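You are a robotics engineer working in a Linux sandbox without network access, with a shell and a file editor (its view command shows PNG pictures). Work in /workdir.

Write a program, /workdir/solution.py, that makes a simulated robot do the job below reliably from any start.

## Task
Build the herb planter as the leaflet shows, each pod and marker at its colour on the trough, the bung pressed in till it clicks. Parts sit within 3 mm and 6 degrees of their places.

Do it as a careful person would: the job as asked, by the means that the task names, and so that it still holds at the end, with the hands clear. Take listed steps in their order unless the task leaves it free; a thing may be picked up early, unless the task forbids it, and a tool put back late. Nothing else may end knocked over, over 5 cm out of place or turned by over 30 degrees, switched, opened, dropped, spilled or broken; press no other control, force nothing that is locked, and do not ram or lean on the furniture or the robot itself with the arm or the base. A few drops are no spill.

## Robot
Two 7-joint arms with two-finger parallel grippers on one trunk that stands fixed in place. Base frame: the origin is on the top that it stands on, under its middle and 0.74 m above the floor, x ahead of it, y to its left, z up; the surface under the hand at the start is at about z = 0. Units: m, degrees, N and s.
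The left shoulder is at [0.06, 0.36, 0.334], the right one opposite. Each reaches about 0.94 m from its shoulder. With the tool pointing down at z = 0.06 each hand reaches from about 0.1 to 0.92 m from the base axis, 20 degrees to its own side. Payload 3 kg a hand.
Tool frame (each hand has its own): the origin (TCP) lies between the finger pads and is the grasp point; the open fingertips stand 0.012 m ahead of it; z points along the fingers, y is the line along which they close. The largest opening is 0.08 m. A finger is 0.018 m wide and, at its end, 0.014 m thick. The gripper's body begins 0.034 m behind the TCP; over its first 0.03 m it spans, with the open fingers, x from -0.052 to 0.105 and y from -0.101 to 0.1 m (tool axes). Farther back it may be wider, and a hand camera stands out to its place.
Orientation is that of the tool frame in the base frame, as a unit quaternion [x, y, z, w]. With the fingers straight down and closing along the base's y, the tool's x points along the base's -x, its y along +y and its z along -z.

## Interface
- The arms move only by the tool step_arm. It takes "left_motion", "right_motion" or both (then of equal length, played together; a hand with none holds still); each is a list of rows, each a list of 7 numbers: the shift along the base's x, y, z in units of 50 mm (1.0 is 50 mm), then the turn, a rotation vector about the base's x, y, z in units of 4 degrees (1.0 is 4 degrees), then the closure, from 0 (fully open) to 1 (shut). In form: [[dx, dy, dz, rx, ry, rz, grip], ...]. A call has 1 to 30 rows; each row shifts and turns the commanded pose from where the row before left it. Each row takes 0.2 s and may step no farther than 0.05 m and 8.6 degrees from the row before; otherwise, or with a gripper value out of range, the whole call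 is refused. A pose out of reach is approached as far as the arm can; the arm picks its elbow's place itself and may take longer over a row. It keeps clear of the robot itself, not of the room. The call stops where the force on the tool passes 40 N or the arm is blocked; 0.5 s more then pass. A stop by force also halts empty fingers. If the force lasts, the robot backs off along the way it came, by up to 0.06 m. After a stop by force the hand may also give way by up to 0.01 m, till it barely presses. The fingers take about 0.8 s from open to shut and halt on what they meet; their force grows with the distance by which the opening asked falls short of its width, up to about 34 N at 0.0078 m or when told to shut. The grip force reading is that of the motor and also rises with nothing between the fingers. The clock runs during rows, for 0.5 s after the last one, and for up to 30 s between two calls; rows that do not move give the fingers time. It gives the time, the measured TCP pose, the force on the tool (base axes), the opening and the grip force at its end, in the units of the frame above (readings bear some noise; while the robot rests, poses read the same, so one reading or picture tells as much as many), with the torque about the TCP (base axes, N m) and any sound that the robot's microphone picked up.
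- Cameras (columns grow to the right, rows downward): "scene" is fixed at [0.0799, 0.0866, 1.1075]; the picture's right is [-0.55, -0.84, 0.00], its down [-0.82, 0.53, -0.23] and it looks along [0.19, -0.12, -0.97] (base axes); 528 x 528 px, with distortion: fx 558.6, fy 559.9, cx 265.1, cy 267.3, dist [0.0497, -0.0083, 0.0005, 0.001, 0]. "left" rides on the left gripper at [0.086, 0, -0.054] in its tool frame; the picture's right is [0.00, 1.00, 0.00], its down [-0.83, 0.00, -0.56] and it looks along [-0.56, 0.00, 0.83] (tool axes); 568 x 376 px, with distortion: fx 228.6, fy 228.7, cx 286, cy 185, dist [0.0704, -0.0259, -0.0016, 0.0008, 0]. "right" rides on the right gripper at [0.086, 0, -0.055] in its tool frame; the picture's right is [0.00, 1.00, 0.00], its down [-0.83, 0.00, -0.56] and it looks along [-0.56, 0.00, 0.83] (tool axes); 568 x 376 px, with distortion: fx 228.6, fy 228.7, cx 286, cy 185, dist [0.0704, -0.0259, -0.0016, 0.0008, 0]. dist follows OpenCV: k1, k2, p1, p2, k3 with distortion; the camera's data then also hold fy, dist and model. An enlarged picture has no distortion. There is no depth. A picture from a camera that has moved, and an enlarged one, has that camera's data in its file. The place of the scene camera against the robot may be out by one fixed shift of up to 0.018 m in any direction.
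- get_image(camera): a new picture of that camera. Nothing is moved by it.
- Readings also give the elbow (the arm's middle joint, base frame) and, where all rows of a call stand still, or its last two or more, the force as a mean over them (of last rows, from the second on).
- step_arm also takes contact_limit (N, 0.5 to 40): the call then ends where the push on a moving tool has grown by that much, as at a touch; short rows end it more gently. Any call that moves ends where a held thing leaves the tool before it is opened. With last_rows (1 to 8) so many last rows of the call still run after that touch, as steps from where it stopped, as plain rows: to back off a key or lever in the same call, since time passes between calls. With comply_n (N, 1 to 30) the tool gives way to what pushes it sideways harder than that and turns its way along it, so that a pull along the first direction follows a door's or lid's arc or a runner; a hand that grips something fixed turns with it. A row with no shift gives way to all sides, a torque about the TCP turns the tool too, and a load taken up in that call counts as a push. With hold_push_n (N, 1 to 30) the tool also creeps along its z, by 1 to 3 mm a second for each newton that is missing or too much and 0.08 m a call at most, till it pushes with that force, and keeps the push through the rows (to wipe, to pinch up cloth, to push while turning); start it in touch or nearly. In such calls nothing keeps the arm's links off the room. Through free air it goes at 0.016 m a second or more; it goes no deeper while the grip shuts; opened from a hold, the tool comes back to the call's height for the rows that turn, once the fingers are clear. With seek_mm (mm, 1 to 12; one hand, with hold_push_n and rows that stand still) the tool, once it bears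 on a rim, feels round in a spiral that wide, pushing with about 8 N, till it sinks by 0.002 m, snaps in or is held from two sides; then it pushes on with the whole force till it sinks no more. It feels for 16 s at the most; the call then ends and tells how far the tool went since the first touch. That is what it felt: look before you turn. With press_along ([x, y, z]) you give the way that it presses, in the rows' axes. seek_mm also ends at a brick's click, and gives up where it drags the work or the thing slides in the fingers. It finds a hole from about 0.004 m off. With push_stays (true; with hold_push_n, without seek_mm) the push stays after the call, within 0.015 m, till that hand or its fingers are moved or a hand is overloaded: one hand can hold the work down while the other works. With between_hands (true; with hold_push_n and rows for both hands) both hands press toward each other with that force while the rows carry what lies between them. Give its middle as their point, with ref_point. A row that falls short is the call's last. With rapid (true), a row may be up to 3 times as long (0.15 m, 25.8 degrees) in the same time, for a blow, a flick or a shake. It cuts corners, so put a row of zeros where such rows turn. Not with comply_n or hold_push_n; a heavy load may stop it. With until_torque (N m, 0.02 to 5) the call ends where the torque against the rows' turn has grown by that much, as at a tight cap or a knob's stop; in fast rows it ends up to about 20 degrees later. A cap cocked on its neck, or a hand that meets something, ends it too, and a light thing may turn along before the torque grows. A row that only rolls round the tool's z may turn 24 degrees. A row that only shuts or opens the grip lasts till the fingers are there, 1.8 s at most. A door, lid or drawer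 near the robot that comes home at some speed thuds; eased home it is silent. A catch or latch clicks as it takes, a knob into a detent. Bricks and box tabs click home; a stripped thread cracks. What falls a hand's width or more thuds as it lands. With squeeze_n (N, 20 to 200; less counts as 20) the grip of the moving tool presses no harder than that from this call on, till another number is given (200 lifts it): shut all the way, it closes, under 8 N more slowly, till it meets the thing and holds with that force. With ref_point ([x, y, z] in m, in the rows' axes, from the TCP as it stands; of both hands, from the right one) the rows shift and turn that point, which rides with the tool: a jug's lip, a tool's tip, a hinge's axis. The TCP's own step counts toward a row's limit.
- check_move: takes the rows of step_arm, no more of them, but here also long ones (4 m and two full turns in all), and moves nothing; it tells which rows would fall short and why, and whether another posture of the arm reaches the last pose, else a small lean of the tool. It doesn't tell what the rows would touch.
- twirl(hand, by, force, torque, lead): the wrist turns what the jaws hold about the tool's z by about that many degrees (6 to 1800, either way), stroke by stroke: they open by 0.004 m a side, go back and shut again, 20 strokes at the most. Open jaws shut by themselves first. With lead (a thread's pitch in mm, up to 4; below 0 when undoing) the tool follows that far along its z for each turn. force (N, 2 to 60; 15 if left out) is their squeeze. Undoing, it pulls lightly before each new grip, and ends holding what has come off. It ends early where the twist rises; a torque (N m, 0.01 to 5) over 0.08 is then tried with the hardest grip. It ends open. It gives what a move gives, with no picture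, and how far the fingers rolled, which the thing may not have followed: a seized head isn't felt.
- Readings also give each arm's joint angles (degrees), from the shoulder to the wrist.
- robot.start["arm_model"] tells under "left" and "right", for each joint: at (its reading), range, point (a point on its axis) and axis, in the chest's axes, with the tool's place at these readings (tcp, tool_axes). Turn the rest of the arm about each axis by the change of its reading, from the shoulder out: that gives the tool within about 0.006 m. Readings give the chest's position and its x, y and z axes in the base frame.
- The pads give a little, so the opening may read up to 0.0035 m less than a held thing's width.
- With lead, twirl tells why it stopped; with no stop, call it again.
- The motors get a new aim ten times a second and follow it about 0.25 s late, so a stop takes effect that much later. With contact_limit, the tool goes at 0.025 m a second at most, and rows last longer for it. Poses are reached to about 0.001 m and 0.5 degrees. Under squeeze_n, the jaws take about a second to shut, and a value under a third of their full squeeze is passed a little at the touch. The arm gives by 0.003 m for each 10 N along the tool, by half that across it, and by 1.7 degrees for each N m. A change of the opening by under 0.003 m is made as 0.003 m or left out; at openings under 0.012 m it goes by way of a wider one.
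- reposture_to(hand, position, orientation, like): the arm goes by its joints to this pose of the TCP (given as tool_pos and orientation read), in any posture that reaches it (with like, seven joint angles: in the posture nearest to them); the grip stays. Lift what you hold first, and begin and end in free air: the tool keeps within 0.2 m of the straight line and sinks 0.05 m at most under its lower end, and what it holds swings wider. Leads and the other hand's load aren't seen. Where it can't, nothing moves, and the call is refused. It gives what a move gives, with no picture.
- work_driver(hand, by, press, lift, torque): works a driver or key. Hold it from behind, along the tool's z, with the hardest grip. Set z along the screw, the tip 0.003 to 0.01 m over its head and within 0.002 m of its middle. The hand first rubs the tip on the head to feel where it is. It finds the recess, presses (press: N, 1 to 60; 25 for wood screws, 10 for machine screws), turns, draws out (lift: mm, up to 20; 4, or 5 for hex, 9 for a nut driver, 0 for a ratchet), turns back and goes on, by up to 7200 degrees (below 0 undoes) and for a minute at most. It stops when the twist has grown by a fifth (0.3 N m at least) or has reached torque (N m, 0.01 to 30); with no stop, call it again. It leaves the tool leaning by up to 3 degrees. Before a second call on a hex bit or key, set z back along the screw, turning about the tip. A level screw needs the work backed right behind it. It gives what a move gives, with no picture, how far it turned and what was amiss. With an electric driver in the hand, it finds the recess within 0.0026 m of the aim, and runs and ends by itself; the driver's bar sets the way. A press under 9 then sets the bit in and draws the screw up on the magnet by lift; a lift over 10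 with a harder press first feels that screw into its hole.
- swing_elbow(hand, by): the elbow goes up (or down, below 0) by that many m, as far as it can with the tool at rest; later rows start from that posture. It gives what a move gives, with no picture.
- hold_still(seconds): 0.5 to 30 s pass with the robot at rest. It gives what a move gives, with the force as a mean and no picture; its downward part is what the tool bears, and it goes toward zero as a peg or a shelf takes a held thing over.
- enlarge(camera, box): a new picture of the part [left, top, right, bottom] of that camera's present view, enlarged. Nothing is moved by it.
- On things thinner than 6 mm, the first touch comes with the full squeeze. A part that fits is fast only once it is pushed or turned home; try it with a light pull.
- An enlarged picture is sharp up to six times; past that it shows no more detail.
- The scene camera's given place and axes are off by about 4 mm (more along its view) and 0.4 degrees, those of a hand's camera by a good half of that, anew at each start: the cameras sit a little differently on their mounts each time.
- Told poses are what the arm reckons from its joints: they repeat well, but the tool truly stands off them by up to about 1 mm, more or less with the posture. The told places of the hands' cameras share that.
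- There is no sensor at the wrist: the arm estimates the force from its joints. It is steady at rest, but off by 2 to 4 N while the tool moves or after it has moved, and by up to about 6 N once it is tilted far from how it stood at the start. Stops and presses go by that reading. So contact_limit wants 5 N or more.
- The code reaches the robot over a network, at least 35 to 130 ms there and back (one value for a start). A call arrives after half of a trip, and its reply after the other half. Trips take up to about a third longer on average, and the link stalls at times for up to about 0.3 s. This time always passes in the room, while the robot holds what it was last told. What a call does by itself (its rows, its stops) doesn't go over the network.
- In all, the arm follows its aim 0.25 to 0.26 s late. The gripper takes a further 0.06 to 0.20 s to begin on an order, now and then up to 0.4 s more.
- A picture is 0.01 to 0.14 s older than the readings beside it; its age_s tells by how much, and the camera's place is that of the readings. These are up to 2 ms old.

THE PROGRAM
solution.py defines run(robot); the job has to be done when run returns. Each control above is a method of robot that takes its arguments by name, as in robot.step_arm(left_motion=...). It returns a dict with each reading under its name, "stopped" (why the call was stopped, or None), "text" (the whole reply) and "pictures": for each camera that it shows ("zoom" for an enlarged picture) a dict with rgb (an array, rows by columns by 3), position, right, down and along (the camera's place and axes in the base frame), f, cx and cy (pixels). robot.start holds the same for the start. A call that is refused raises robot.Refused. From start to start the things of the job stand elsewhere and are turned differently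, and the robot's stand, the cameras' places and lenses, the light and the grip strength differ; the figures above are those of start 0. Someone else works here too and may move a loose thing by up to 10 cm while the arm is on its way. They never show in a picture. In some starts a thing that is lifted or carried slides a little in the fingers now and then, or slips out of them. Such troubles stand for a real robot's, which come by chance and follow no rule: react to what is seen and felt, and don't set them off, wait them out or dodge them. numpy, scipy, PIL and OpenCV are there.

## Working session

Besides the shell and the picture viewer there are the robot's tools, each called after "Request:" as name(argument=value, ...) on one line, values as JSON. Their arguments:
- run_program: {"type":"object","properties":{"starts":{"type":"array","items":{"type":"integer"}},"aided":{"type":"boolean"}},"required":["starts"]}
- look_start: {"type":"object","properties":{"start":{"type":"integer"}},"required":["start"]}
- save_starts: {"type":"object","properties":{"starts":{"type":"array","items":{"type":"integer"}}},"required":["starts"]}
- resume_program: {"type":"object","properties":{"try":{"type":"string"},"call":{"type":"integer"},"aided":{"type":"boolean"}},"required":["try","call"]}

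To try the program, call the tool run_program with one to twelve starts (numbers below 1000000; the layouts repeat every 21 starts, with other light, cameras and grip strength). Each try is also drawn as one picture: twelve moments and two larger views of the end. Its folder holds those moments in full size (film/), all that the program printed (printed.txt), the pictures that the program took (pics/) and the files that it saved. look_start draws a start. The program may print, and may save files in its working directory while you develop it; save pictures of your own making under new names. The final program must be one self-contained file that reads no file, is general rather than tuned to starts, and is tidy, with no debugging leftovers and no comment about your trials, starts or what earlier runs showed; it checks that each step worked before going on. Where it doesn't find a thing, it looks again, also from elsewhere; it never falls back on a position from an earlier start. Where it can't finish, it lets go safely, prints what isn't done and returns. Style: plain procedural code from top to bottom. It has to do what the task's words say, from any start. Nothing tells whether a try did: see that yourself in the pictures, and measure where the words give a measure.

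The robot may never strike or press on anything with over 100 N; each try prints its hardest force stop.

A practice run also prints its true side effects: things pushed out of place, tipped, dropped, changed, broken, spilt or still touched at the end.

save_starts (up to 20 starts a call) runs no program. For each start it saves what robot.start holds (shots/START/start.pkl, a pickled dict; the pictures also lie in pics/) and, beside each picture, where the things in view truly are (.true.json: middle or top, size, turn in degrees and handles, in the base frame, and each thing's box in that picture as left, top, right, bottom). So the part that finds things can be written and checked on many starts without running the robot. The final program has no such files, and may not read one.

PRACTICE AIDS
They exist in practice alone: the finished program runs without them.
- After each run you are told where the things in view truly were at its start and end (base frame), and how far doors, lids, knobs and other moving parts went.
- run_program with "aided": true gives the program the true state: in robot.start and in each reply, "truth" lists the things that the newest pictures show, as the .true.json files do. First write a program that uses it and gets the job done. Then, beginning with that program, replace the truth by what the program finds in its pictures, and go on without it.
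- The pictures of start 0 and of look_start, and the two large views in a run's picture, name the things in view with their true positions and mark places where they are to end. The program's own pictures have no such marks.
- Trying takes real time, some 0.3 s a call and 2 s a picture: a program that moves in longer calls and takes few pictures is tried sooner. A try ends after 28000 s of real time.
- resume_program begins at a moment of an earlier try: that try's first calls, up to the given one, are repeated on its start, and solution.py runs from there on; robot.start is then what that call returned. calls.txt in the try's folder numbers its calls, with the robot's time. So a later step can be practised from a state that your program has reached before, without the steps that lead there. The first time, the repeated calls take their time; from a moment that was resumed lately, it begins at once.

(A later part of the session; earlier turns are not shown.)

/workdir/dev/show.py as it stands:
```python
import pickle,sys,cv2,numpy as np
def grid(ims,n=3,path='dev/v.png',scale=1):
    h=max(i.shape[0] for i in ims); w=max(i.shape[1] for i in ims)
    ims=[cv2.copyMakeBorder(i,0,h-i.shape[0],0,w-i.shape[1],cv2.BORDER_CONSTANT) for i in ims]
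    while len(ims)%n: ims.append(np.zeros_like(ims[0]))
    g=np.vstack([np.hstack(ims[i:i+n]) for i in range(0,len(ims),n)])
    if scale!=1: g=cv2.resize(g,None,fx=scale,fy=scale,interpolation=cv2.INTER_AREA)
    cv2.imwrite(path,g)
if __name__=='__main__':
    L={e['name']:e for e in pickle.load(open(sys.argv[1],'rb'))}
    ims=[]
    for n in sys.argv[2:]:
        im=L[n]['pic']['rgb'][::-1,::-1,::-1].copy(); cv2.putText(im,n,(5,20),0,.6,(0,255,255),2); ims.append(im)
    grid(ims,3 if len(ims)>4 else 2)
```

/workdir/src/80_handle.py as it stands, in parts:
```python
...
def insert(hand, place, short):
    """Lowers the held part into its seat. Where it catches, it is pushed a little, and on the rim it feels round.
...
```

Request:
run_program(starts=[67,88,59,80,72,54,56,60,71,66,58,62])

```text
start 67: the program ran to its end; ended at 1298 s after 579 calls; force stops 0; side effects: none; picture: runs/035_start67/film.png
truly, at the start (base frame, m): herb planter trough middle [0.308, -0.08, 0.041], turned -90.0 degrees; pot plate middle [0.194, -0.08, 0.018], turned -90.0 degrees; pot basket middle [0.22, -0.325, 0.038], turned -173.0 degrees; basil pod middle [0.29, 0.145, 0.042], turned -90.0 degrees; basil marker middle [0.255, 0.21, 0.034], turned -90.0 degrees; pot basket middle [0.307, -0.315, 0.038], turned -90.0 degrees; seedling dome middle [0.269, -0.481, 0.034], turned -12.0 degrees; thyme pod middle [0.441, 0.188, 0.042], turned 0.0 degrees; thyme marker middle [0.31, 0.21, 0.034], turned -90.0 degrees; pot basket middle [0.383, -0.302, 0.038], turned -65.0 degrees; seedling dome middle [0.446, -0.415, 0.037], turned 79.0 degrees; chives pod middle [0.197, 0.086, 0.042], turned 35.0 degrees; chives marker middle [0.2, 0.21, 0.034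], turned -90.0 degrees; gauge tube middle [0.215, 0.275, 0.052], turned -90.0 degrees; level float middle [0.28, 0.275, 0.06], turned -90.0 degrees; lamp post middle [0.38, 0.21, 0.095], turned -90.0 degrees
truly, at the end (base frame, m): herb planter trough middle [0.308, -0.08, 0.041], turned -90.0 degrees; pot plate middle [0.316, -0.08, 0.074], turned -90.0 degrees; pot basket middle [0.316, -0.146, 0.063], turned -133.0 degrees; seedling dome middle [0.316, -0.146, 0.108], turned 57.0 degrees; basil pod middle [0.315, -0.013, 0.071], turned -87.0 degrees; basil marker middle [0.269, -0.014, 0.079], turned -90.0 degrees; pot basket middle [0.316, -0.079, 0.063], turned -113.0 degrees; seedling dome middle [0.315, -0.08, 0.108], turned 104.0 degrees; thyme pod middle [0.316, -0.079, 0.071], turned -15.0 degrees; thyme marker middle [0.269, -0.08, 0.079], turned -90.0 degrees; pot basket middle [0.316, -0.013, 0.063], turned -94.0 degrees; seedling dome middle [0.316, -0.013, 0.108], turned 156.0 degrees; chives pod middle [0.316, -0.146, 0.071], turned -55.0 degrees; chives marker middle [0.269, -0.146, 0.079], turned -90.0 degrees; gauge tube middle [0.278, -0.201, 0.06], turned -22.0 degrees; level float middle [0.279, -0.2, 0.068], turned -5.0 degrees
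The planter is built.

start 88: the program ran to its end; ended at 1141 s after 540 calls; force stops 0; side effects: none; picture: runs/035_start88/film.png
truly, at the start (base frame, m): herb planter trough middle [0.308, -0.08, 0.041], turned -90.0 degrees; pot plate middle [0.194, -0.08, 0.018], turned -90.0 degrees; pot basket middle [0.22, -0.325, 0.038], turned -173.0 degrees; seedling dome middle [0.161, -0.44, 0.037], turned 2.0 degrees; basil pod middle [0.29, 0.145, 0.042], turned -90.0 degrees; basil marker middle [0.255, 0.21, 0.034], turned -90.0 degrees; pot basket middle [0.307, -0.315, 0.038], turned -90.0 degrees; seedling dome middle [0.269, -0.481, 0.034], turned -12.0 degrees; thyme pod middle [0.441, 0.188, 0.042], turned 0.0 degrees; thyme marker middle [0.31, 0.21, 0.034], turned -90.0 degrees; pot basket middle [0.383, -0.302, 0.038], turned -65.0 degrees; seedling dome middle [0.446, -0.415, 0.037], turned 79.0 degrees; chives pod middle [0.197, 0.086, 0.042], turned 35.0 degrees; chives marker middle [0.2, 0.21, 0.034], turned -90.0 degrees; gauge tube middle [0.215, 0.275, 0.052], turned -90.0 degrees; level float middle [0.28, 0.275, 0.06], turned -90.0 degrees
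truly, at the end (base frame, m): herb planter trough middle [0.308, -0.08, 0.041], turned -90.0 degrees; pot plate middle [0.317, -0.08, 0.074], turned -90.0 degrees; pot basket middle [0.316, -0.146, 0.063], turned -124.0 degrees; seedling dome middle [0.317, -0.146, 0.108], turned 48.0 degrees; basil pod middle [0.316, -0.014, 0.071], turned -87.0 degrees; basil marker middle [0.269, -0.014, 0.079], turned -90.0 degrees; pot basket middle [0.317, -0.08, 0.063], turned -34.0 degrees; seedling dome middle [0.317, -0.08, 0.108], turned 121.0 degrees; thyme pod middle [0.316, -0.08, 0.071], turned -31.0 degrees; thyme marker middle [0.269, -0.08, 0.079], turned -90.0 degrees; pot basket middle [0.316, -0.013, 0.063], turned 12.0 degrees; seedling dome middle [0.316, -0.013, 0.108], turned 141.0 degrees; chives pod middle [0.317, -0.146, 0.071], turned -27.0 degrees; chives marker middle [0.269, -0.146, 0.079], turned -90.0 degrees; gauge tube middle [0.279, -0.201, 0.06], turned -25.0 degrees; level float middle [0.279, -0.2, 0.068], turned -3.0 degrees
The planter is built.

start 59: the program ran to its end; ended at 1161 s after 572 calls; force stops 0; side effects: none; picture: runs/035_start59/film.png
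truly, at the start (base frame, m): herb planter trough middle [0.358, -0.149, 0.041], turned -91.0 degrees; pot plate middle [0.244, -0.146, 0.018], turned -91.0 degrees; pot basket middle [0.259, -0.381, 0.038], turned -91.0 degrees; seedling dome middle [0.255, -0.51, 0.037], turned 43.0 degrees; basil pod middle [0.389, 0.048, 0.042], turned -10.0 degrees; basil marker middle [0.311, 0.143, 0.034], turned -91.0 degrees; pot basket middle [0.351, -0.383, 0.038], turned -91.0 degrees; seedling dome middle [0.349, -0.478, 0.037], turned -91.0 degrees; thyme pod middle [0.453, 0.068, 0.042], turned 147.0 degrees; thyme marker middle [0.366, 0.141, 0.034], turned -91.0 degrees; pot basket middle [0.443, -0.386, 0.038], turned -91.0 degrees; seedling dome middle [0.512, -0.472, 0.035], turned -25.0 degrees; chives pod middle [0.27, 0.078, 0.042], turned -91.0 degrees; chives marker middle [0.256, 0.144, 0.034], turned -91.0 degrees; gauge tube middle [0.273, 0.208, 0.052], turned -91.0 degrees; level float middle [0.338, 0.207, 0.06], turned -91.0 degrees
truly, at the end (base frame, m): herb planter trough middle [0.359, -0.149, 0.041], turned -92.0 degrees; pot plate middle [0.366, -0.149, 0.074], turned -92.0 degrees; pot basket middle [0.364, -0.216, 0.063], turned -47.0 degrees; seedling dome middle [0.364, -0.216, 0.108], turned 31.0 degrees; basil pod middle [0.369, -0.082, 0.071], turned -19.0 degrees; basil marker middle [0.322, -0.082, 0.079], turned -92.0 degrees; pot basket middle [0.367, -0.149, 0.063], turned -38.0 degrees; seedling dome middle [0.367, -0.148, 0.108], turned -33.0 degrees; thyme pod middle [0.367, -0.148, 0.071], turned 86.0 degrees; thyme marker middle [0.32, -0.148, 0.079], turned -92.0 degrees; pot basket middle [0.368, -0.083, 0.063],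 turned -66.0 degrees; seedling dome middle [0.368, -0.083, 0.108], turned -10.0 degrees; chives pod middle [0.365, -0.215, 0.071], turned -113.0 degrees; chives marker middle [0.318, -0.214, 0.079], turned -92.0 degrees; gauge tube middle [0.325, -0.269, 0.06], turned 45.0 degrees; level float middle [0.324, -0.269, 0.068], turned -48.0 degrees
The planter is built.

start 80: the program ran to its end; ended at 1064 s after 545 calls; force stops 0; side effects: none; picture: runs/035_start80/film.png
truly, at the start (base frame, m): herb planter trough middle [0.358, -0.148, 0.041], turned -91.0 degrees; pot plate middle [0.244, -0.146, 0.018], turned -91.0 degrees; pot basket middle [0.259, -0.381, 0.038], turned -91.0 degrees; seedling dome middle [0.256, -0.51, 0.037], turned 43.0 degrees; basil pod middle [0.389, 0.048, 0.042], turned -10.0 degrees; basil marker middle [0.311, 0.143, 0.034], turned -91.0 degrees; pot basket middle [0.351, -0.383, 0.038], turned -91.0 degrees; seedling dome middle [0.349, -0.478, 0.037], turned -91.0 degrees; thyme pod middle [0.453, 0.069, 0.042], turned 147.0 degrees; thyme marker middle [0.366, 0.141, 0.034], turned -91.0 degrees; pot basket middle [0.443, -0.385, 0.038], turned -91.0 degrees; seedling dome middle [0.512, -0.472, 0.035], turned -25.0 degrees; chives pod middle [0.27, 0.079, 0.042], turned -91.0 degrees; chives marker middle [0.256, 0.144, 0.034], turned -91.0 degrees; gauge tube middle [0.272, 0.209, 0.052], turned -91.0 degrees; level float middle [0.337, 0.207, 0.06], turned -91.0 degrees
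truly, at the end (base frame, m): herb planter trough middle [0.356, -0.147, 0.041], turned -91.0 degrees; pot plate middle [0.364, -0.147, 0.074], turned -91.0 degrees; pot basket middle [0.363, -0.214, 0.063], turned -56.0 degrees; seedling dome middle [0.363, -0.213, 0.108], turned 102.0 degrees; basil pod middle [0.365, -0.082, 0.071], turned -2.0 degrees; basil marker middle [0.318, -0.08, 0.079], turned -91.0 degrees; pot basket middle [0.365, -0.147, 0.063], turned -29.0 degrees; seedling dome middle [0.364, -0.147, 0.108], turned -31.0 degrees; thyme pod middle [0.364, -0.147, 0.071], turned 145.0 degrees; thyme marker middle [0.317, -0.146, 0.079], turned -91.0 degrees; pot basket middle [0.365, -0.081, 0.063], turned -23.0 degrees; seedling dome middle [0.365, -0.082, 0.108], turned 6.0 degrees; chives pod middle [0.364, -0.213, 0.071], turned -105.0 degrees; chives marker middle [0.316, -0.212, 0.079], turned -91.0 degrees; gauge tube middle [0.324, -0.268, 0.06], turned 44.0 degrees; level float middle [0.324, -0.268, 0.068], turned -50.0 degrees
The planter is built.

start 72: the program ran to its end; ended at 1006 s after 525 calls; force stops 0; side effects: none; picture: runs/035_start72/film.png
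truly, at the start (base frame, m): herb planter trough middle [0.362, -0.175, 0.041], turned -89.0 degrees; pot plate middle [0.248, -0.177, 0.018], turned -89.0 degrees; pot basket middle [0.181, -0.42, 0.022], turned -41.0 degrees; seedling dome middle [0.284, -0.525, 0.037], turned -95.0 degrees; basil pod middle [0.341, 0.05, 0.042], turned -89.0 degrees; basil marker middle [0.305, 0.114, 0.034], turned -89.0 degrees; pot basket middle [0.351, -0.409, 0.038], turned -129.0 degrees; seedling dome middle [0.366, -0.547, 0.037], turned -8.0 degrees; thyme pod middle [0.469, 0.028, 0.042], turned 80.0 degrees; thyme marker middle [0.36, 0.115, 0.034], turned -89.0 degrees; pot basket middle [0.456, -0.409, 0.038], turned -89.0 degrees; seedling dome middle [0.515, -0.523, 0.037], turned 16.0 degrees; chives pod middle [0.17, -0.035, 0.016], turned -92.0 degrees; chives marker middle [0.25, 0.114, 0.034], turned -89.0 degrees; gauge tube middle [0.265, 0.179, 0.052], turned -89.0 degrees; level float middle [0.33, 0.18, 0.06], turned -89.0 degrees
truly, at the end (base frame, m): herb planter trough middle [0.362, -0.175, 0.041], turned -89.0 degrees; pot plate middle [0.37, -0.175, 0.074], turned -89.0 degrees; pot basket middle [0.37, -0.241, 0.063], turned -74.0 degrees; seedling dome middle [0.37, -0.241, 0.108], turned -18.0 degrees; basil pod middle [0.369, -0.109, 0.071], turned -96.0 degrees; basil marker middle [0.322, -0.109, 0.079], turned -89.0 degrees; pot basket middle [0.37, -0.175, 0.063], turned -69.0 degrees; seedling dome middle [0.37, -0.175, 0.108], turned 30.0 degrees; thyme pod middle [0.37, -0.175, 0.071], turned 83.0 degrees; thyme marker middle [0.323, -0.176, 0.079], turned -89.0 degrees; pot basket middle [0.369, -0.108, 0.063], turned -59.0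 degrees; seedling dome middle [0.37, -0.108, 0.108], turned 72.0 degrees; chives pod middle [0.371, -0.24, 0.071], turned -79.0 degrees; chives marker middle [0.324, -0.241, 0.079], turned -89.0 degrees; gauge tube middle [0.333, -0.296, 0.06], turned 37.0 degrees; level float middle [0.333, -0.297, 0.068], turned -40.0 degrees
The planter is built.

start 54: the program ran to its end; ended at 1039 s after 526 calls; force stops 0; side effects: none; picture: runs/035_start54/film.png
truly, at the start (base frame, m): herb planter trough middle [0.309, -0.137, 0.041], turned -90.0 degrees; pot plate middle [0.154, -0.081, 0.017], turned -111.0 degrees; pot basket middle [0.216, -0.372, 0.038], turned -90.0 degrees; seedling dome middle [0.173, -0.495, 0.037], turned -143.0 degrees; basil pod middle [0.258, 0.097, 0.042], turned 166.0 degrees; basil marker middle [0.257, 0.153, 0.034], turned -90.0 degrees; pot basket middle [0.308, -0.372, 0.038], turned -90.0 degrees; seedling dome middle [0.293, -0.51, 0.037], turned -44.0 degrees; thyme pod middle [0.417, 0.093, 0.042], turned 3.0 degrees; thyme marker middle [0.312, 0.153, 0.034], turned -90.0 degrees; pot basket middle [0.422, -0.348, 0.038], turned 10.0 degrees; seedling dome middle [0.443, -0.544, 0.032], turned -10.0 degrees; chives pod middle [0.112, 0.122, 0.016], turned 89.0 degrees; chives marker middle [0.202, 0.153, 0.034], turned -90.0 degrees; gauge tube middle [0.217, 0.218, 0.052], turned -90.0 degrees; level float middle [0.282, 0.218, 0.06], turned -90.0 degrees
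truly, at the end (base frame, m): herb planter trough middle [0.309, -0.136, 0.041], turned -90.0 degrees; pot plate middle [0.318, -0.136, 0.074], turned -90.0 degrees; pot basket middle [0.318, -0.202, 0.063], turned -30.0 degrees; seedling dome middle [0.318, -0.202, 0.108], turned -70.0 degrees; basil pod middle [0.318, -0.071, 0.071], turned 139.0 degrees; basil marker middle [0.271, -0.07, 0.079], turned -90.0 degrees; pot basket middle [0.318, -0.136, 0.063], turned -89.0 degrees; seedling dome middle [0.318, -0.136, 0.108], turned 25.0 degrees; thyme pod middle [0.318, -0.136, 0.071], turned -12.0 degrees; thyme marker middle [0.27, -0.136, 0.079], turned -90.0 degrees; pot basket middle [0.318, -0.071, 0.063], turned 47.0 degrees; seedling dome middle [0.318, -0.071, 0.108], turned 7.0 degrees; chives pod middle [0.317, -0.203, 0.071], turned 40.0 degrees; chives marker middle [0.27, -0.202, 0.079], turned -90.0 degrees; gauge tube middle [0.279, -0.257, 0.06], turned -139.0 degrees; level float middle [0.279, -0.258, 0.068], turned -34.0 degrees
The planter is built.

start 56: the program ran to its end; ended at 1069 s after 563 calls; force stops 0; side effects: none; picture: runs/035_start56/film.png
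truly, at the start (base frame, m): herb planter trough middle [0.364, -0.124, 0.041], turned -89.0 degrees; pot plate middle [0.224, -0.118, 0.018], turned 70.0 degrees; pot basket middle [0.27, -0.339, 0.038], turned 84.0 degrees; basil pod middle [0.343, 0.101, 0.042], turned -89.0 degrees; basil marker middle [0.308, 0.165, 0.034], turned -89.0 degrees; seedling dome middle [0.349, -0.46, 0.037], turned -58.0 degrees; thyme pod middle [0.418, 0.102, 0.042], turned -89.0 degrees; thyme marker middle [0.363, 0.166, 0.034], turned -89.0 degrees; pot basket middle [0.492, -0.341, 0.038], turned 175.0 degrees; seedling dome middle [0.407, -0.343, 0.037], turned -70.0 degrees; chives pod middle [0.171, 0.071, 0.017], turned 104.0 degrees; chives marker middle [0.253, 0.165, 0.034], turned -89.0 degrees; gauge tube middle [0.267, 0.23, 0.052], turned -89.0 degrees; level float middle [0.332, 0.231, 0.06], turned -89.0 degrees; lamp post middle [0.433, 0.167, 0.095], turned -89.0 degrees; lamp post middle [0.432, 0.232, 0.095], turned -89.0 degrees
truly, at the end (base frame, m): herb planter trough middle [0.364, -0.124, 0.041], turned -89.0 degrees; pot plate middle [0.372, -0.124, 0.074], turned 91.0 degrees; pot basket middle [0.372, -0.124, 0.063], turned 121.0 degrees; seedling dome middle [0.373, -0.189, 0.108], turned -93.0 degrees; basil pod middle [0.371, -0.057, 0.071], turned -114.0 degrees; basil marker middle [0.324, -0.059, 0.079], turned -90.0 degrees; pot basket middle [0.373, -0.19, 0.063], turned 62.0 degrees; seedling dome middle [0.373, -0.123, 0.108], turned -10.0 degrees; thyme pod middle [0.372, -0.123, 0.071], turned -104.0 degrees; thyme marker middle [0.325, -0.125, 0.079], turned -89.0 degrees; pot basket middle [0.371, -0.058, 0.063], turned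 -128.0 degrees; seedling dome middle [0.371, -0.057, 0.108], turned -2.0 degrees; chives pod middle [0.374, -0.19, 0.071], turned 68.0 degrees; chives marker middle [0.326, -0.191, 0.079], turned -89.0 degrees; gauge tube middle [0.336, -0.245, 0.06], turned 114.0 degrees; level float middle [0.336, -0.245, 0.068], turned 58.0 degrees
The planter is built.

start 60: the program ran to its end; ended at 1236 s after 602 calls; force stops 0; side effects: none; picture: runs/035_start60/film.png
truly, at the start (base frame, m): herb planter trough middle [0.288, -0.087, 0.041], turned -88.0 degrees; pot plate middle [0.174, -0.09, 0.018], turned -88.0 degrees; pot basket middle [0.196, -0.314, 0.038], turned -35.0 degrees; seedling dome middle [0.169, -0.438, 0.037], turned 62.0 degrees; basil pod middle [0.264, 0.137, 0.042], turned -88.0 degrees; basil marker middle [0.227, 0.201, 0.034], turned -88.0 degrees; pot basket middle [0.294, -0.322, 0.038], turned -88.0 degrees; seedling dome middle [0.313, -0.445, 0.037], turned -91.0 degrees; thyme pod middle [0.421, 0.184, 0.042], turned -63.0 degrees; thyme marker middle [0.282, 0.203, 0.034], turned -88.0 degrees; pot basket middle [0.386, -0.319, 0.038], turned -88.0 degrees; seedling dome middle [0.401, -0.462, 0.037], turned -7.0 degrees; chives pod middle [0.189, 0.135, 0.042], turned -88.0 degrees; chives marker middle [0.172, 0.2, 0.034], turned -88.0 degrees; gauge tube middle [0.185, 0.265, 0.052], turned -88.0 degrees; level float middle [0.25, 0.267, 0.06], turned -88.0 degrees
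truly, at the end (base frame, m): herb planter trough middle [0.288, -0.087, 0.041], turned -88.0 degrees; pot plate middle [0.296, -0.087, 0.074], turned -88.0 degrees; pot basket middle [0.297, -0.087, 0.063], turned 19.0 degrees; seedling dome middle [0.298, -0.153, 0.108], turned 74.0 degrees; basil pod middle [0.294, -0.021, 0.071], turned -91.0 degrees; basil marker middle [0.248, -0.022, 0.079], turned -88.0 degrees; pot basket middle [0.295, -0.021, 0.063], turned -99.0 degrees; seedling dome middle [0.296, -0.087, 0.108], turned -30.0 degrees; thyme pod middle [0.296, -0.087, 0.071], turned -123.0 degrees; thyme marker middle [0.249, -0.088, 0.079], turned -88.0 degrees; pot basket middle [0.298, -0.153, 0.063], turned 78.0 degrees; seedling dome middle [0.295, -0.021, 0.108], turned 42.0 degrees; chives pod middle [0.298, -0.153, 0.071], turned -80.0 degrees; chives marker middle [0.251, -0.154, 0.079], turned 92.0 degrees; gauge tube middle [0.262, -0.209, 0.06], turned -57.0 degrees; level float middle [0.262, -0.209, 0.068], turned 123.0 degrees
The planter is built.

start 71: the program ran to its end; ended at 1069 s after 545 calls; force stops 0; side effects: none; picture: runs/035_start71/film.png
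truly, at the start (base frame, m): herb planter trough middle [0.354, -0.04, 0.041], turned -87.0 degrees; pot plate middle [0.24, -0.046, 0.018], turned -87.0 degrees; pot basket middle [0.263, -0.272, 0.038], turned -34.0 degrees; seedling dome middle [0.227, -0.433, 0.033], turned 88.0 degrees; basil pod middle [0.288, 0.164, 0.042], turned -133.0 degrees; basil marker middle [0.285, 0.247, 0.034], turned -87.0 degrees; pot basket middle [0.376, -0.298, 0.038], turned 88.0 degrees; seedling dome middle [0.371, -0.408, 0.037], turned -134.0 degrees; thyme pod middle [0.473, 0.17, 0.042], turned 17.0 degrees; thyme marker middle [0.34, 0.25, 0.034], turned -87.0 degrees; pot basket middle [0.457, -0.27, 0.038], turned -87.0 degrees; seedling dome middle [0.495, -0.399, 0.037], turned -59.0 degrees; chives pod middle [0.226, 0.124, 0.042], turned 90.0 degrees; chives marker middle [0.23, 0.244, 0.034], turned -87.0 degrees; gauge tube middle [0.241, 0.309, 0.052], turned -87.0 degrees; level float middle [0.306, 0.313, 0.06], turned -87.0 degrees
truly, at the end (base frame, m): herb planter trough middle [0.353, -0.041, 0.041], turned -87.0 degrees; pot plate middle [0.361, -0.04, 0.074], turned -87.0 degrees; pot basket middle [0.364, -0.106, 0.063], turned -7.0 degrees; seedling dome middle [0.365, -0.106, 0.108], turned 76.0 degrees; basil pod middle [0.358, 0.026, 0.071], turned -152.0 degrees; basil marker middle [0.311, 0.023, 0.079], turned -87.0 degrees; pot basket middle [0.362, -0.041, 0.063], turned 160.0 degrees; seedling dome middle [0.362, -0.04, 0.108], turned -124.0 degrees; thyme pod middle [0.362, -0.04, 0.071], turned -49.0 degrees; thyme marker middle [0.314, -0.042, 0.079], turned -87.0 degrees; pot basket middle [0.358, 0.026, 0.063], turned -55.0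 degrees; seedling dome middle [0.358, 0.026, 0.108], turned -16.0 degrees; chives pod middle [0.365, -0.105, 0.071], turned 59.0 degrees; chives marker middle [0.317, -0.108, 0.079], turned -88.0 degrees; gauge tube middle [0.33, -0.163, 0.06], turned -3.0 degrees; level float middle [0.33, -0.164, 0.068], turned 95.0 degrees
The planter is built.

start 66: the program ran to its end; ended at 1051 s after 560 calls; force stops 0; side effects: none; picture: runs/035_start66/film.png
truly, at the start (base frame, m): herb planter trough middle [0.362, 0.001, 0.041], turned -89.0 degrees; pot plate middle [0.248, -0.002, 0.018], turned -89.0 degrees; pot basket middle [0.248, -0.241, 0.038], turned 85.0 degrees; seedling dome middle [0.24, -0.349, 0.037], turned -83.0 degrees; basil pod middle [0.338, 0.225, 0.042], turned -89.0 degrees; basil marker middle [0.302, 0.289, 0.034], turned -89.0 degrees; pot basket middle [0.351, -0.21, 0.038], turned -97.0 degrees; seedling dome middle [0.369, -0.329, 0.037], turned -89.0 degrees; thyme pod middle [0.482, 0.238, 0.042], turned -60.0 degrees; thyme marker middle [0.357, 0.291, 0.034], turned -89.0 degrees; pot basket middle [0.438, -0.254, 0.038], turned 8.0 degrees; seedling dome middle [0.521, -0.366, 0.034], turned -23.0 degrees; chives pod middle [0.213, 0.228, 0.042], turned -39.0 degrees; chives marker middle [0.247, 0.288, 0.034], turned -89.0 degrees; gauge tube middle [0.26, 0.354, 0.052], turned -89.0 degrees; level float middle [0.325, 0.355, 0.06], turned -89.0 degrees
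truly, at the end (base frame, m): herb planter trough middle [0.362, 0.001, 0.041], turned -89.0 degrees; pot plate middle [0.37, 0.001, 0.074], turned -89.0 degrees; pot basket middle [0.372, -0.065, 0.063], turned 131.0 degrees; seedling dome middle [0.372, -0.065, 0.108], turned -14.0 degrees; basil pod middle [0.368, 0.068, 0.071], turned -88.0 degrees; basil marker middle [0.321, 0.066, 0.079], turned -89.0 degrees; pot basket middle [0.37, 0.001, 0.063], turned -60.0 degrees; seedling dome middle [0.371, 0.002, 0.108], turned -24.0 degrees; thyme pod middle [0.37, 0.002, 0.071], turned -117.0 degrees; thyme marker middle [0.323, 0.001, 0.079], turned -89.0 degrees; pot basket middle [0.369, 0.068, 0.063], turned 30.0 degrees; seedling dome middle [0.369, 0.068, 0.108], turned 63.0 degrees; chives pod middle [0.371, -0.064, 0.071], turned -70.0 degrees; chives marker middle [0.324, -0.066, 0.079], turned -89.0 degrees; gauge tube middle [0.334, -0.121, 0.06], turned -2.0 degrees; level float middle [0.334, -0.121, 0.068], turned 109.0 degrees
The planter is built.

start 58: the program ran to its end; ended at 980 s after 509 calls; force stops 0; side effects: none; picture: runs/035_start58/film.png
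truly, at the start (base frame, m): herb planter trough middle [0.349, -0.144, 0.041], turned -94.0 degrees; pot plate middle [0.235, -0.137, 0.018], turned -94.0 degrees; pot basket middle [0.258, -0.358, 0.038], turned -78.0 degrees; seedling dome middle [0.21, -0.521, 0.037], turned -3.0 degrees; basil pod middle [0.346, 0.081, 0.042], turned -94.0 degrees; basil marker middle [0.315, 0.149, 0.034], turned -94.0 degrees; pot basket middle [0.333, -0.379, 0.038], turned -94.0 degrees; seedling dome middle [0.327, -0.474, 0.037], turned -94.0 degrees; thyme pod middle [0.464, 0.084, 0.042], turned 93.0 degrees; thyme marker middle [0.37, 0.145, 0.034], turned -94.0 degrees; pot basket middle [0.455, -0.405, 0.038], turned 170.0 degrees; seedling dome middle [0.441, -0.557, 0.033], turned -14.0 degrees; chives pod middle [0.219, 0.097, 0.042], turned 29.0 degrees; chives marker middle [0.26, 0.152, 0.034], turned -94.0 degrees; gauge tube middle [0.279, 0.216, 0.052], turned -94.0 degrees; level float middle [0.344, 0.212, 0.06], turned -94.0 degrees
truly, at the end (base frame, m): herb planter trough middle [0.349, -0.144, 0.041], turned -94.0 degrees; pot plate middle [0.358, -0.145, 0.074], turned -94.0 degrees; pot basket middle [0.357, -0.145, 0.063], turned -20.0 degrees; seedling dome middle [0.354, -0.211, 0.108], turned 88.0 degrees; basil pod middle [0.361, -0.079, 0.071], turned -113.0 degrees; basil marker middle [0.315, -0.076, 0.079], turned -94.0 degrees; pot basket middle [0.353, -0.21, 0.063], turned -22.0 degrees; seedling dome middle [0.357, -0.145, 0.108], turned -36.0 degrees; thyme pod middle [0.357, -0.144, 0.071], turned 43.0 degrees; thyme marker middle [0.31, -0.142, 0.079], turned -94.0 degrees; pot basket middle [0.362, -0.079, 0.063], turned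 -149.0 degrees; seedling dome middle [0.362, -0.079, 0.108], turned 120.0 degrees; chives pod middle [0.354, -0.21, 0.071], turned 45.0 degrees; chives marker middle [0.306, -0.207, 0.079], turned -94.0 degrees; gauge tube middle [0.312, -0.263, 0.06], turned 125.0 degrees; level float middle [0.312, -0.263, 0.068], turned 143.0 degrees
The planter is built.

start 62: the program ran to its end; ended at 933 s after 487 calls; force stops 0; side effects: none; picture: runs/035_start62/film.png
truly, at the start (base frame, m): herb planter trough middle [0.36, -0.114, 0.041], turned -91.0 degrees; pot plate middle [0.203, -0.105, 0.017], turned -46.0 degrees; pot basket middle [0.228, -0.336, 0.038], turned 164.0 degrees; seedling dome middle [0.254, -0.516, 0.034], turned -22.0 degrees; basil pod middle [0.344, 0.111, 0.042], turned -91.0 degrees; basil marker middle [0.31, 0.176, 0.034], turned -91.0 degrees; pot basket middle [0.37, -0.333, 0.038], turned 37.0 degrees; seedling dome middle [0.36, -0.424, 0.037], turned 91.0 degrees; thyme pod middle [0.457, 0.092, 0.042], turned 156.0 degrees; thyme marker middle [0.365, 0.176, 0.034], turned -91.0 degrees; pot basket middle [0.474, -0.364, 0.038], turned -87.0 degrees; seedling dome middle [0.458, -0.481, 0.037], turned 25.0 degrees; chives pod middle [0.245, 0.051, 0.042], turned -158.0 degrees; chives marker middle [0.255, 0.177, 0.034], turned -91.0 degrees; gauge tube middle [0.27, 0.242, 0.052], turned -91.0 degrees; level float middle [0.335, 0.241, 0.06], turned -91.0 degrees
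truly, at the end (base frame, m): herb planter trough middle [0.359, -0.115, 0.041], turned -91.0 degrees; pot plate middle [0.367, -0.115, 0.074], turned -91.0 degrees; pot basket middle [0.367, -0.182, 0.063], turned -148.0 degrees; seedling dome middle [0.366, -0.181, 0.108], turned 97.0 degrees; basil pod middle [0.368, -0.049, 0.071], turned -91.0 degrees; basil marker middle [0.321, -0.048, 0.079], turned -90.0 degrees; pot basket middle [0.368, -0.115, 0.063], turned 75.0 degrees; seedling dome middle [0.368, -0.114, 0.108], turned 127.0 degrees; thyme pod middle [0.368, -0.115, 0.071], turned 142.0 degrees; thyme marker middle [0.32, -0.115, 0.079], turned -90.0 degrees; pot basket middle [0.368, -0.049, 0.063], turned -43.0 degrees; seedling dome middle [0.368, -0.049, 0.108], turned 113.0 degrees; chives pod middle [0.367, -0.181, 0.071], turned -163.0 degrees; chives marker middle [0.32, -0.18, 0.079], turned -91.0 degrees; gauge tube middle [0.328, -0.235, 0.06], turned 42.0 degrees; level float middle [0.328, -0.236, 0.068], turned 151.0 degrees
The planter is built.
```

```bash
cd /workdir; for d in runs/035_*; do echo "## $d snap:$(grep -c snap $d/debug.txt)"; grep -h "Setback\|passed its\|Traceback\|LOST\|would meet\|blocked\|thud" $d/debug.txt | cut -c1-190; done; ls runs/035_start67 runs/035_start67/film; head -30 dev/p10.py
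```

```text
## runs/035_start54 snap:1
## runs/035_start56 snap:1
Setback: the basket has slipped out of the fingers.
[ 257  45]      stopped: None {'left hand out of reach, approached as far as the arm can': 'row 5 (row 5: the arm would meet the other arm; short by 0.004 m and 1.0 degrees)'}
Setback: the left arm found no free way.
[ 572  94]      stopped: None {'right hand out of reach, approached as far as the arm can': "row 15 (row 15: the arm would meet the robot's body; short by 0.004 m and 0.0 degrees)"}
Setback: the right hand was held up on its way down.
## runs/035_start58 snap:1
Setback: the basket is not where it was.
## runs/035_start59 snap:1
[ 471  85]      stopped: stopped (right hand): the held thing left the tool {'heard': 'thud', 'stopped (right hand)': 'the held thing left the tool; the commanded pose is now the measured on
Setback: the dome has slipped out of the fingers.
## runs/035_start60 snap:1
Setback: the basket is not where it was.
[ 241  40]      stopped: stopped (right hand): the held thing left the tool {'heard': 'thud', 'stopped (right hand)': 'the held thing left the tool; the commanded pose is now the measured on
Setback: the basket has slipped out of the fingers.
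## runs/035_start62 snap:1
## runs/035_start66 snap:1
Setback: the bung is not where it was.
Setback: the bar does not sit right.
## runs/035_start67 snap:1
[ 622 105]      stopped: None {'right hand out of reach, approached as far as the arm can': "row 4 (row 4: the arm would meet the robot's body; short by 0.004 m and 0.0 degrees)"}
Setback: the right hand was held up on its way down.
[ 765 121]      stopped: None {'left hand out of reach, approached as far as the arm can': "row 12 (row 12: the arm would meet the robot's body; short by 0.004 m and 0.0 degrees)"}
Setback: the left hand was held up on its way down.
[ 805 122]      stopped: None {'left hand out of reach, approached as far as the arm can': "row 10 (row 10: the arm would meet the robot's body; short by 0.004 m and 0.0 degrees)"}
Setback: the left hand was held up on its way down.
Setback: the fingers did not close on the bung.
[ 905 125]      stopped: None {'left hand out of reach, approached as far as the arm can': "row 11 (row 11: the arm would meet the robot's body; short by 0.004 m and 0.0 degrees)"}
Setback: the left hand was held up on its way down.
## runs/035_start71 snap:1
Setback: the fingers did not close on the basket.
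Setback: the basket is not where it was.
Setback: the bung has slipped out of the fingers.
## runs/035_start72 snap:1
## runs/035_start80 snap:1
Setback: the basket is not where it was.
Setback: the dome has turned in the fingers.
## runs/035_start88 snap:1
[ 629 103]      stopped: None {'right hand out of reach, approached as far as the arm can': "row 4 (row 4: the arm would meet the robot's body; short by 0.004 m and 0.0 degrees)"}
Setback: the right hand was held up on its way down.
runs/035_start67:
calls.txt
debug.txt
film
film.png
log.pkl
pics
printed.txt
solution.py

runs/035_start67/film:
00_0s.png
01_43s.png
02_110s.png
03_161s.png
04_231s.png
05_326s.png
06_409s.png
07_568s.png
08_801s.png
09_990s.png
10_1164s.png
11_1298s.png
exec(open('/workdir/dev/p4.py').read().split("if __name__=='__main__':\n    step")[0])
step,part=upto(int(sys.argv[1]),sys.argv[2]); kind=part['kind']
part['pose']=resting(kind,90,float(sys.argv[3]),carry(now['mat'],[float(sys.argv[4]),float(sys.argv[5]),10]))
print(part['pose'][:3,3],now['trough'][:3,3])
goal=seat_goal(part,step)
for hold in holds_of(kind):
    starts=part['pose']@turns_of(kind)
    b=lean_cost(starts@hold['tool']).min()+lean_cost(goal['poses']@hold['tool']).min()
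    if b==np.inf: continue
    T=ways_to_take(part,hold); P=ways_to_put(part,hold,goal) if T else []
    if not T: continue
    s=''
    for h in HANDS:
        a=stance(h,part,T,REST); b=stance(h,part,P,REST) if P else None
        s+=' %s take %s put %s'%(h,a and round(a['cost']),b and round(b['cost']))
    print('tau %.0f c%.1f'%(angle(hold['tool'][:3,2],-UP),hold['cost']),len(T),len(P),s)
    S=solids_around(part)
    for w in P:
        print('   lean %.0f yaw %.0f'%(angle(w[2][:3,2],-UP),heading(w[2][:3,0])),w[2][:3,3],w[2][:3,2],w[2][:3,0],'up',(w[3]-w[2])[2,3])
        for h in HANDS:
            J=postures(h,w[3],np.arange(-197.,108,6)); n=len(J); J=J[joint_room(J)>6]
            if not len(J): print('    ',h,'no postures',n); continue
            G=parts_gap(h,J,S); k=G.min(1).argmax(); print('    ',h,len(J),G[k].round(),J[k].round())
```

```bash
cd /workdir; cat > dev/ends.py <<'P'
import sys,glob,cv2
sys.path.insert(0,'/workdir/dev')
from show import grid
k=int(sys.argv[1]); ims=[]
for d in sys.argv[2:]:
    f=sorted(glob.glob(d+'/pics/*_zoom.png'),key=lambda f:int(f.split('/')[-1].split('_')[0]))[-k]
    im=cv2.imread(f)[::-1,::-1].copy(); cv2.putText(im,d[5:],(5,20),0,.7,(0,255,255),2); ims.append(im)
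grid(ims,3)
P
python3 dev/ends.py 1 runs/035_*
```

```text
(no output)
```

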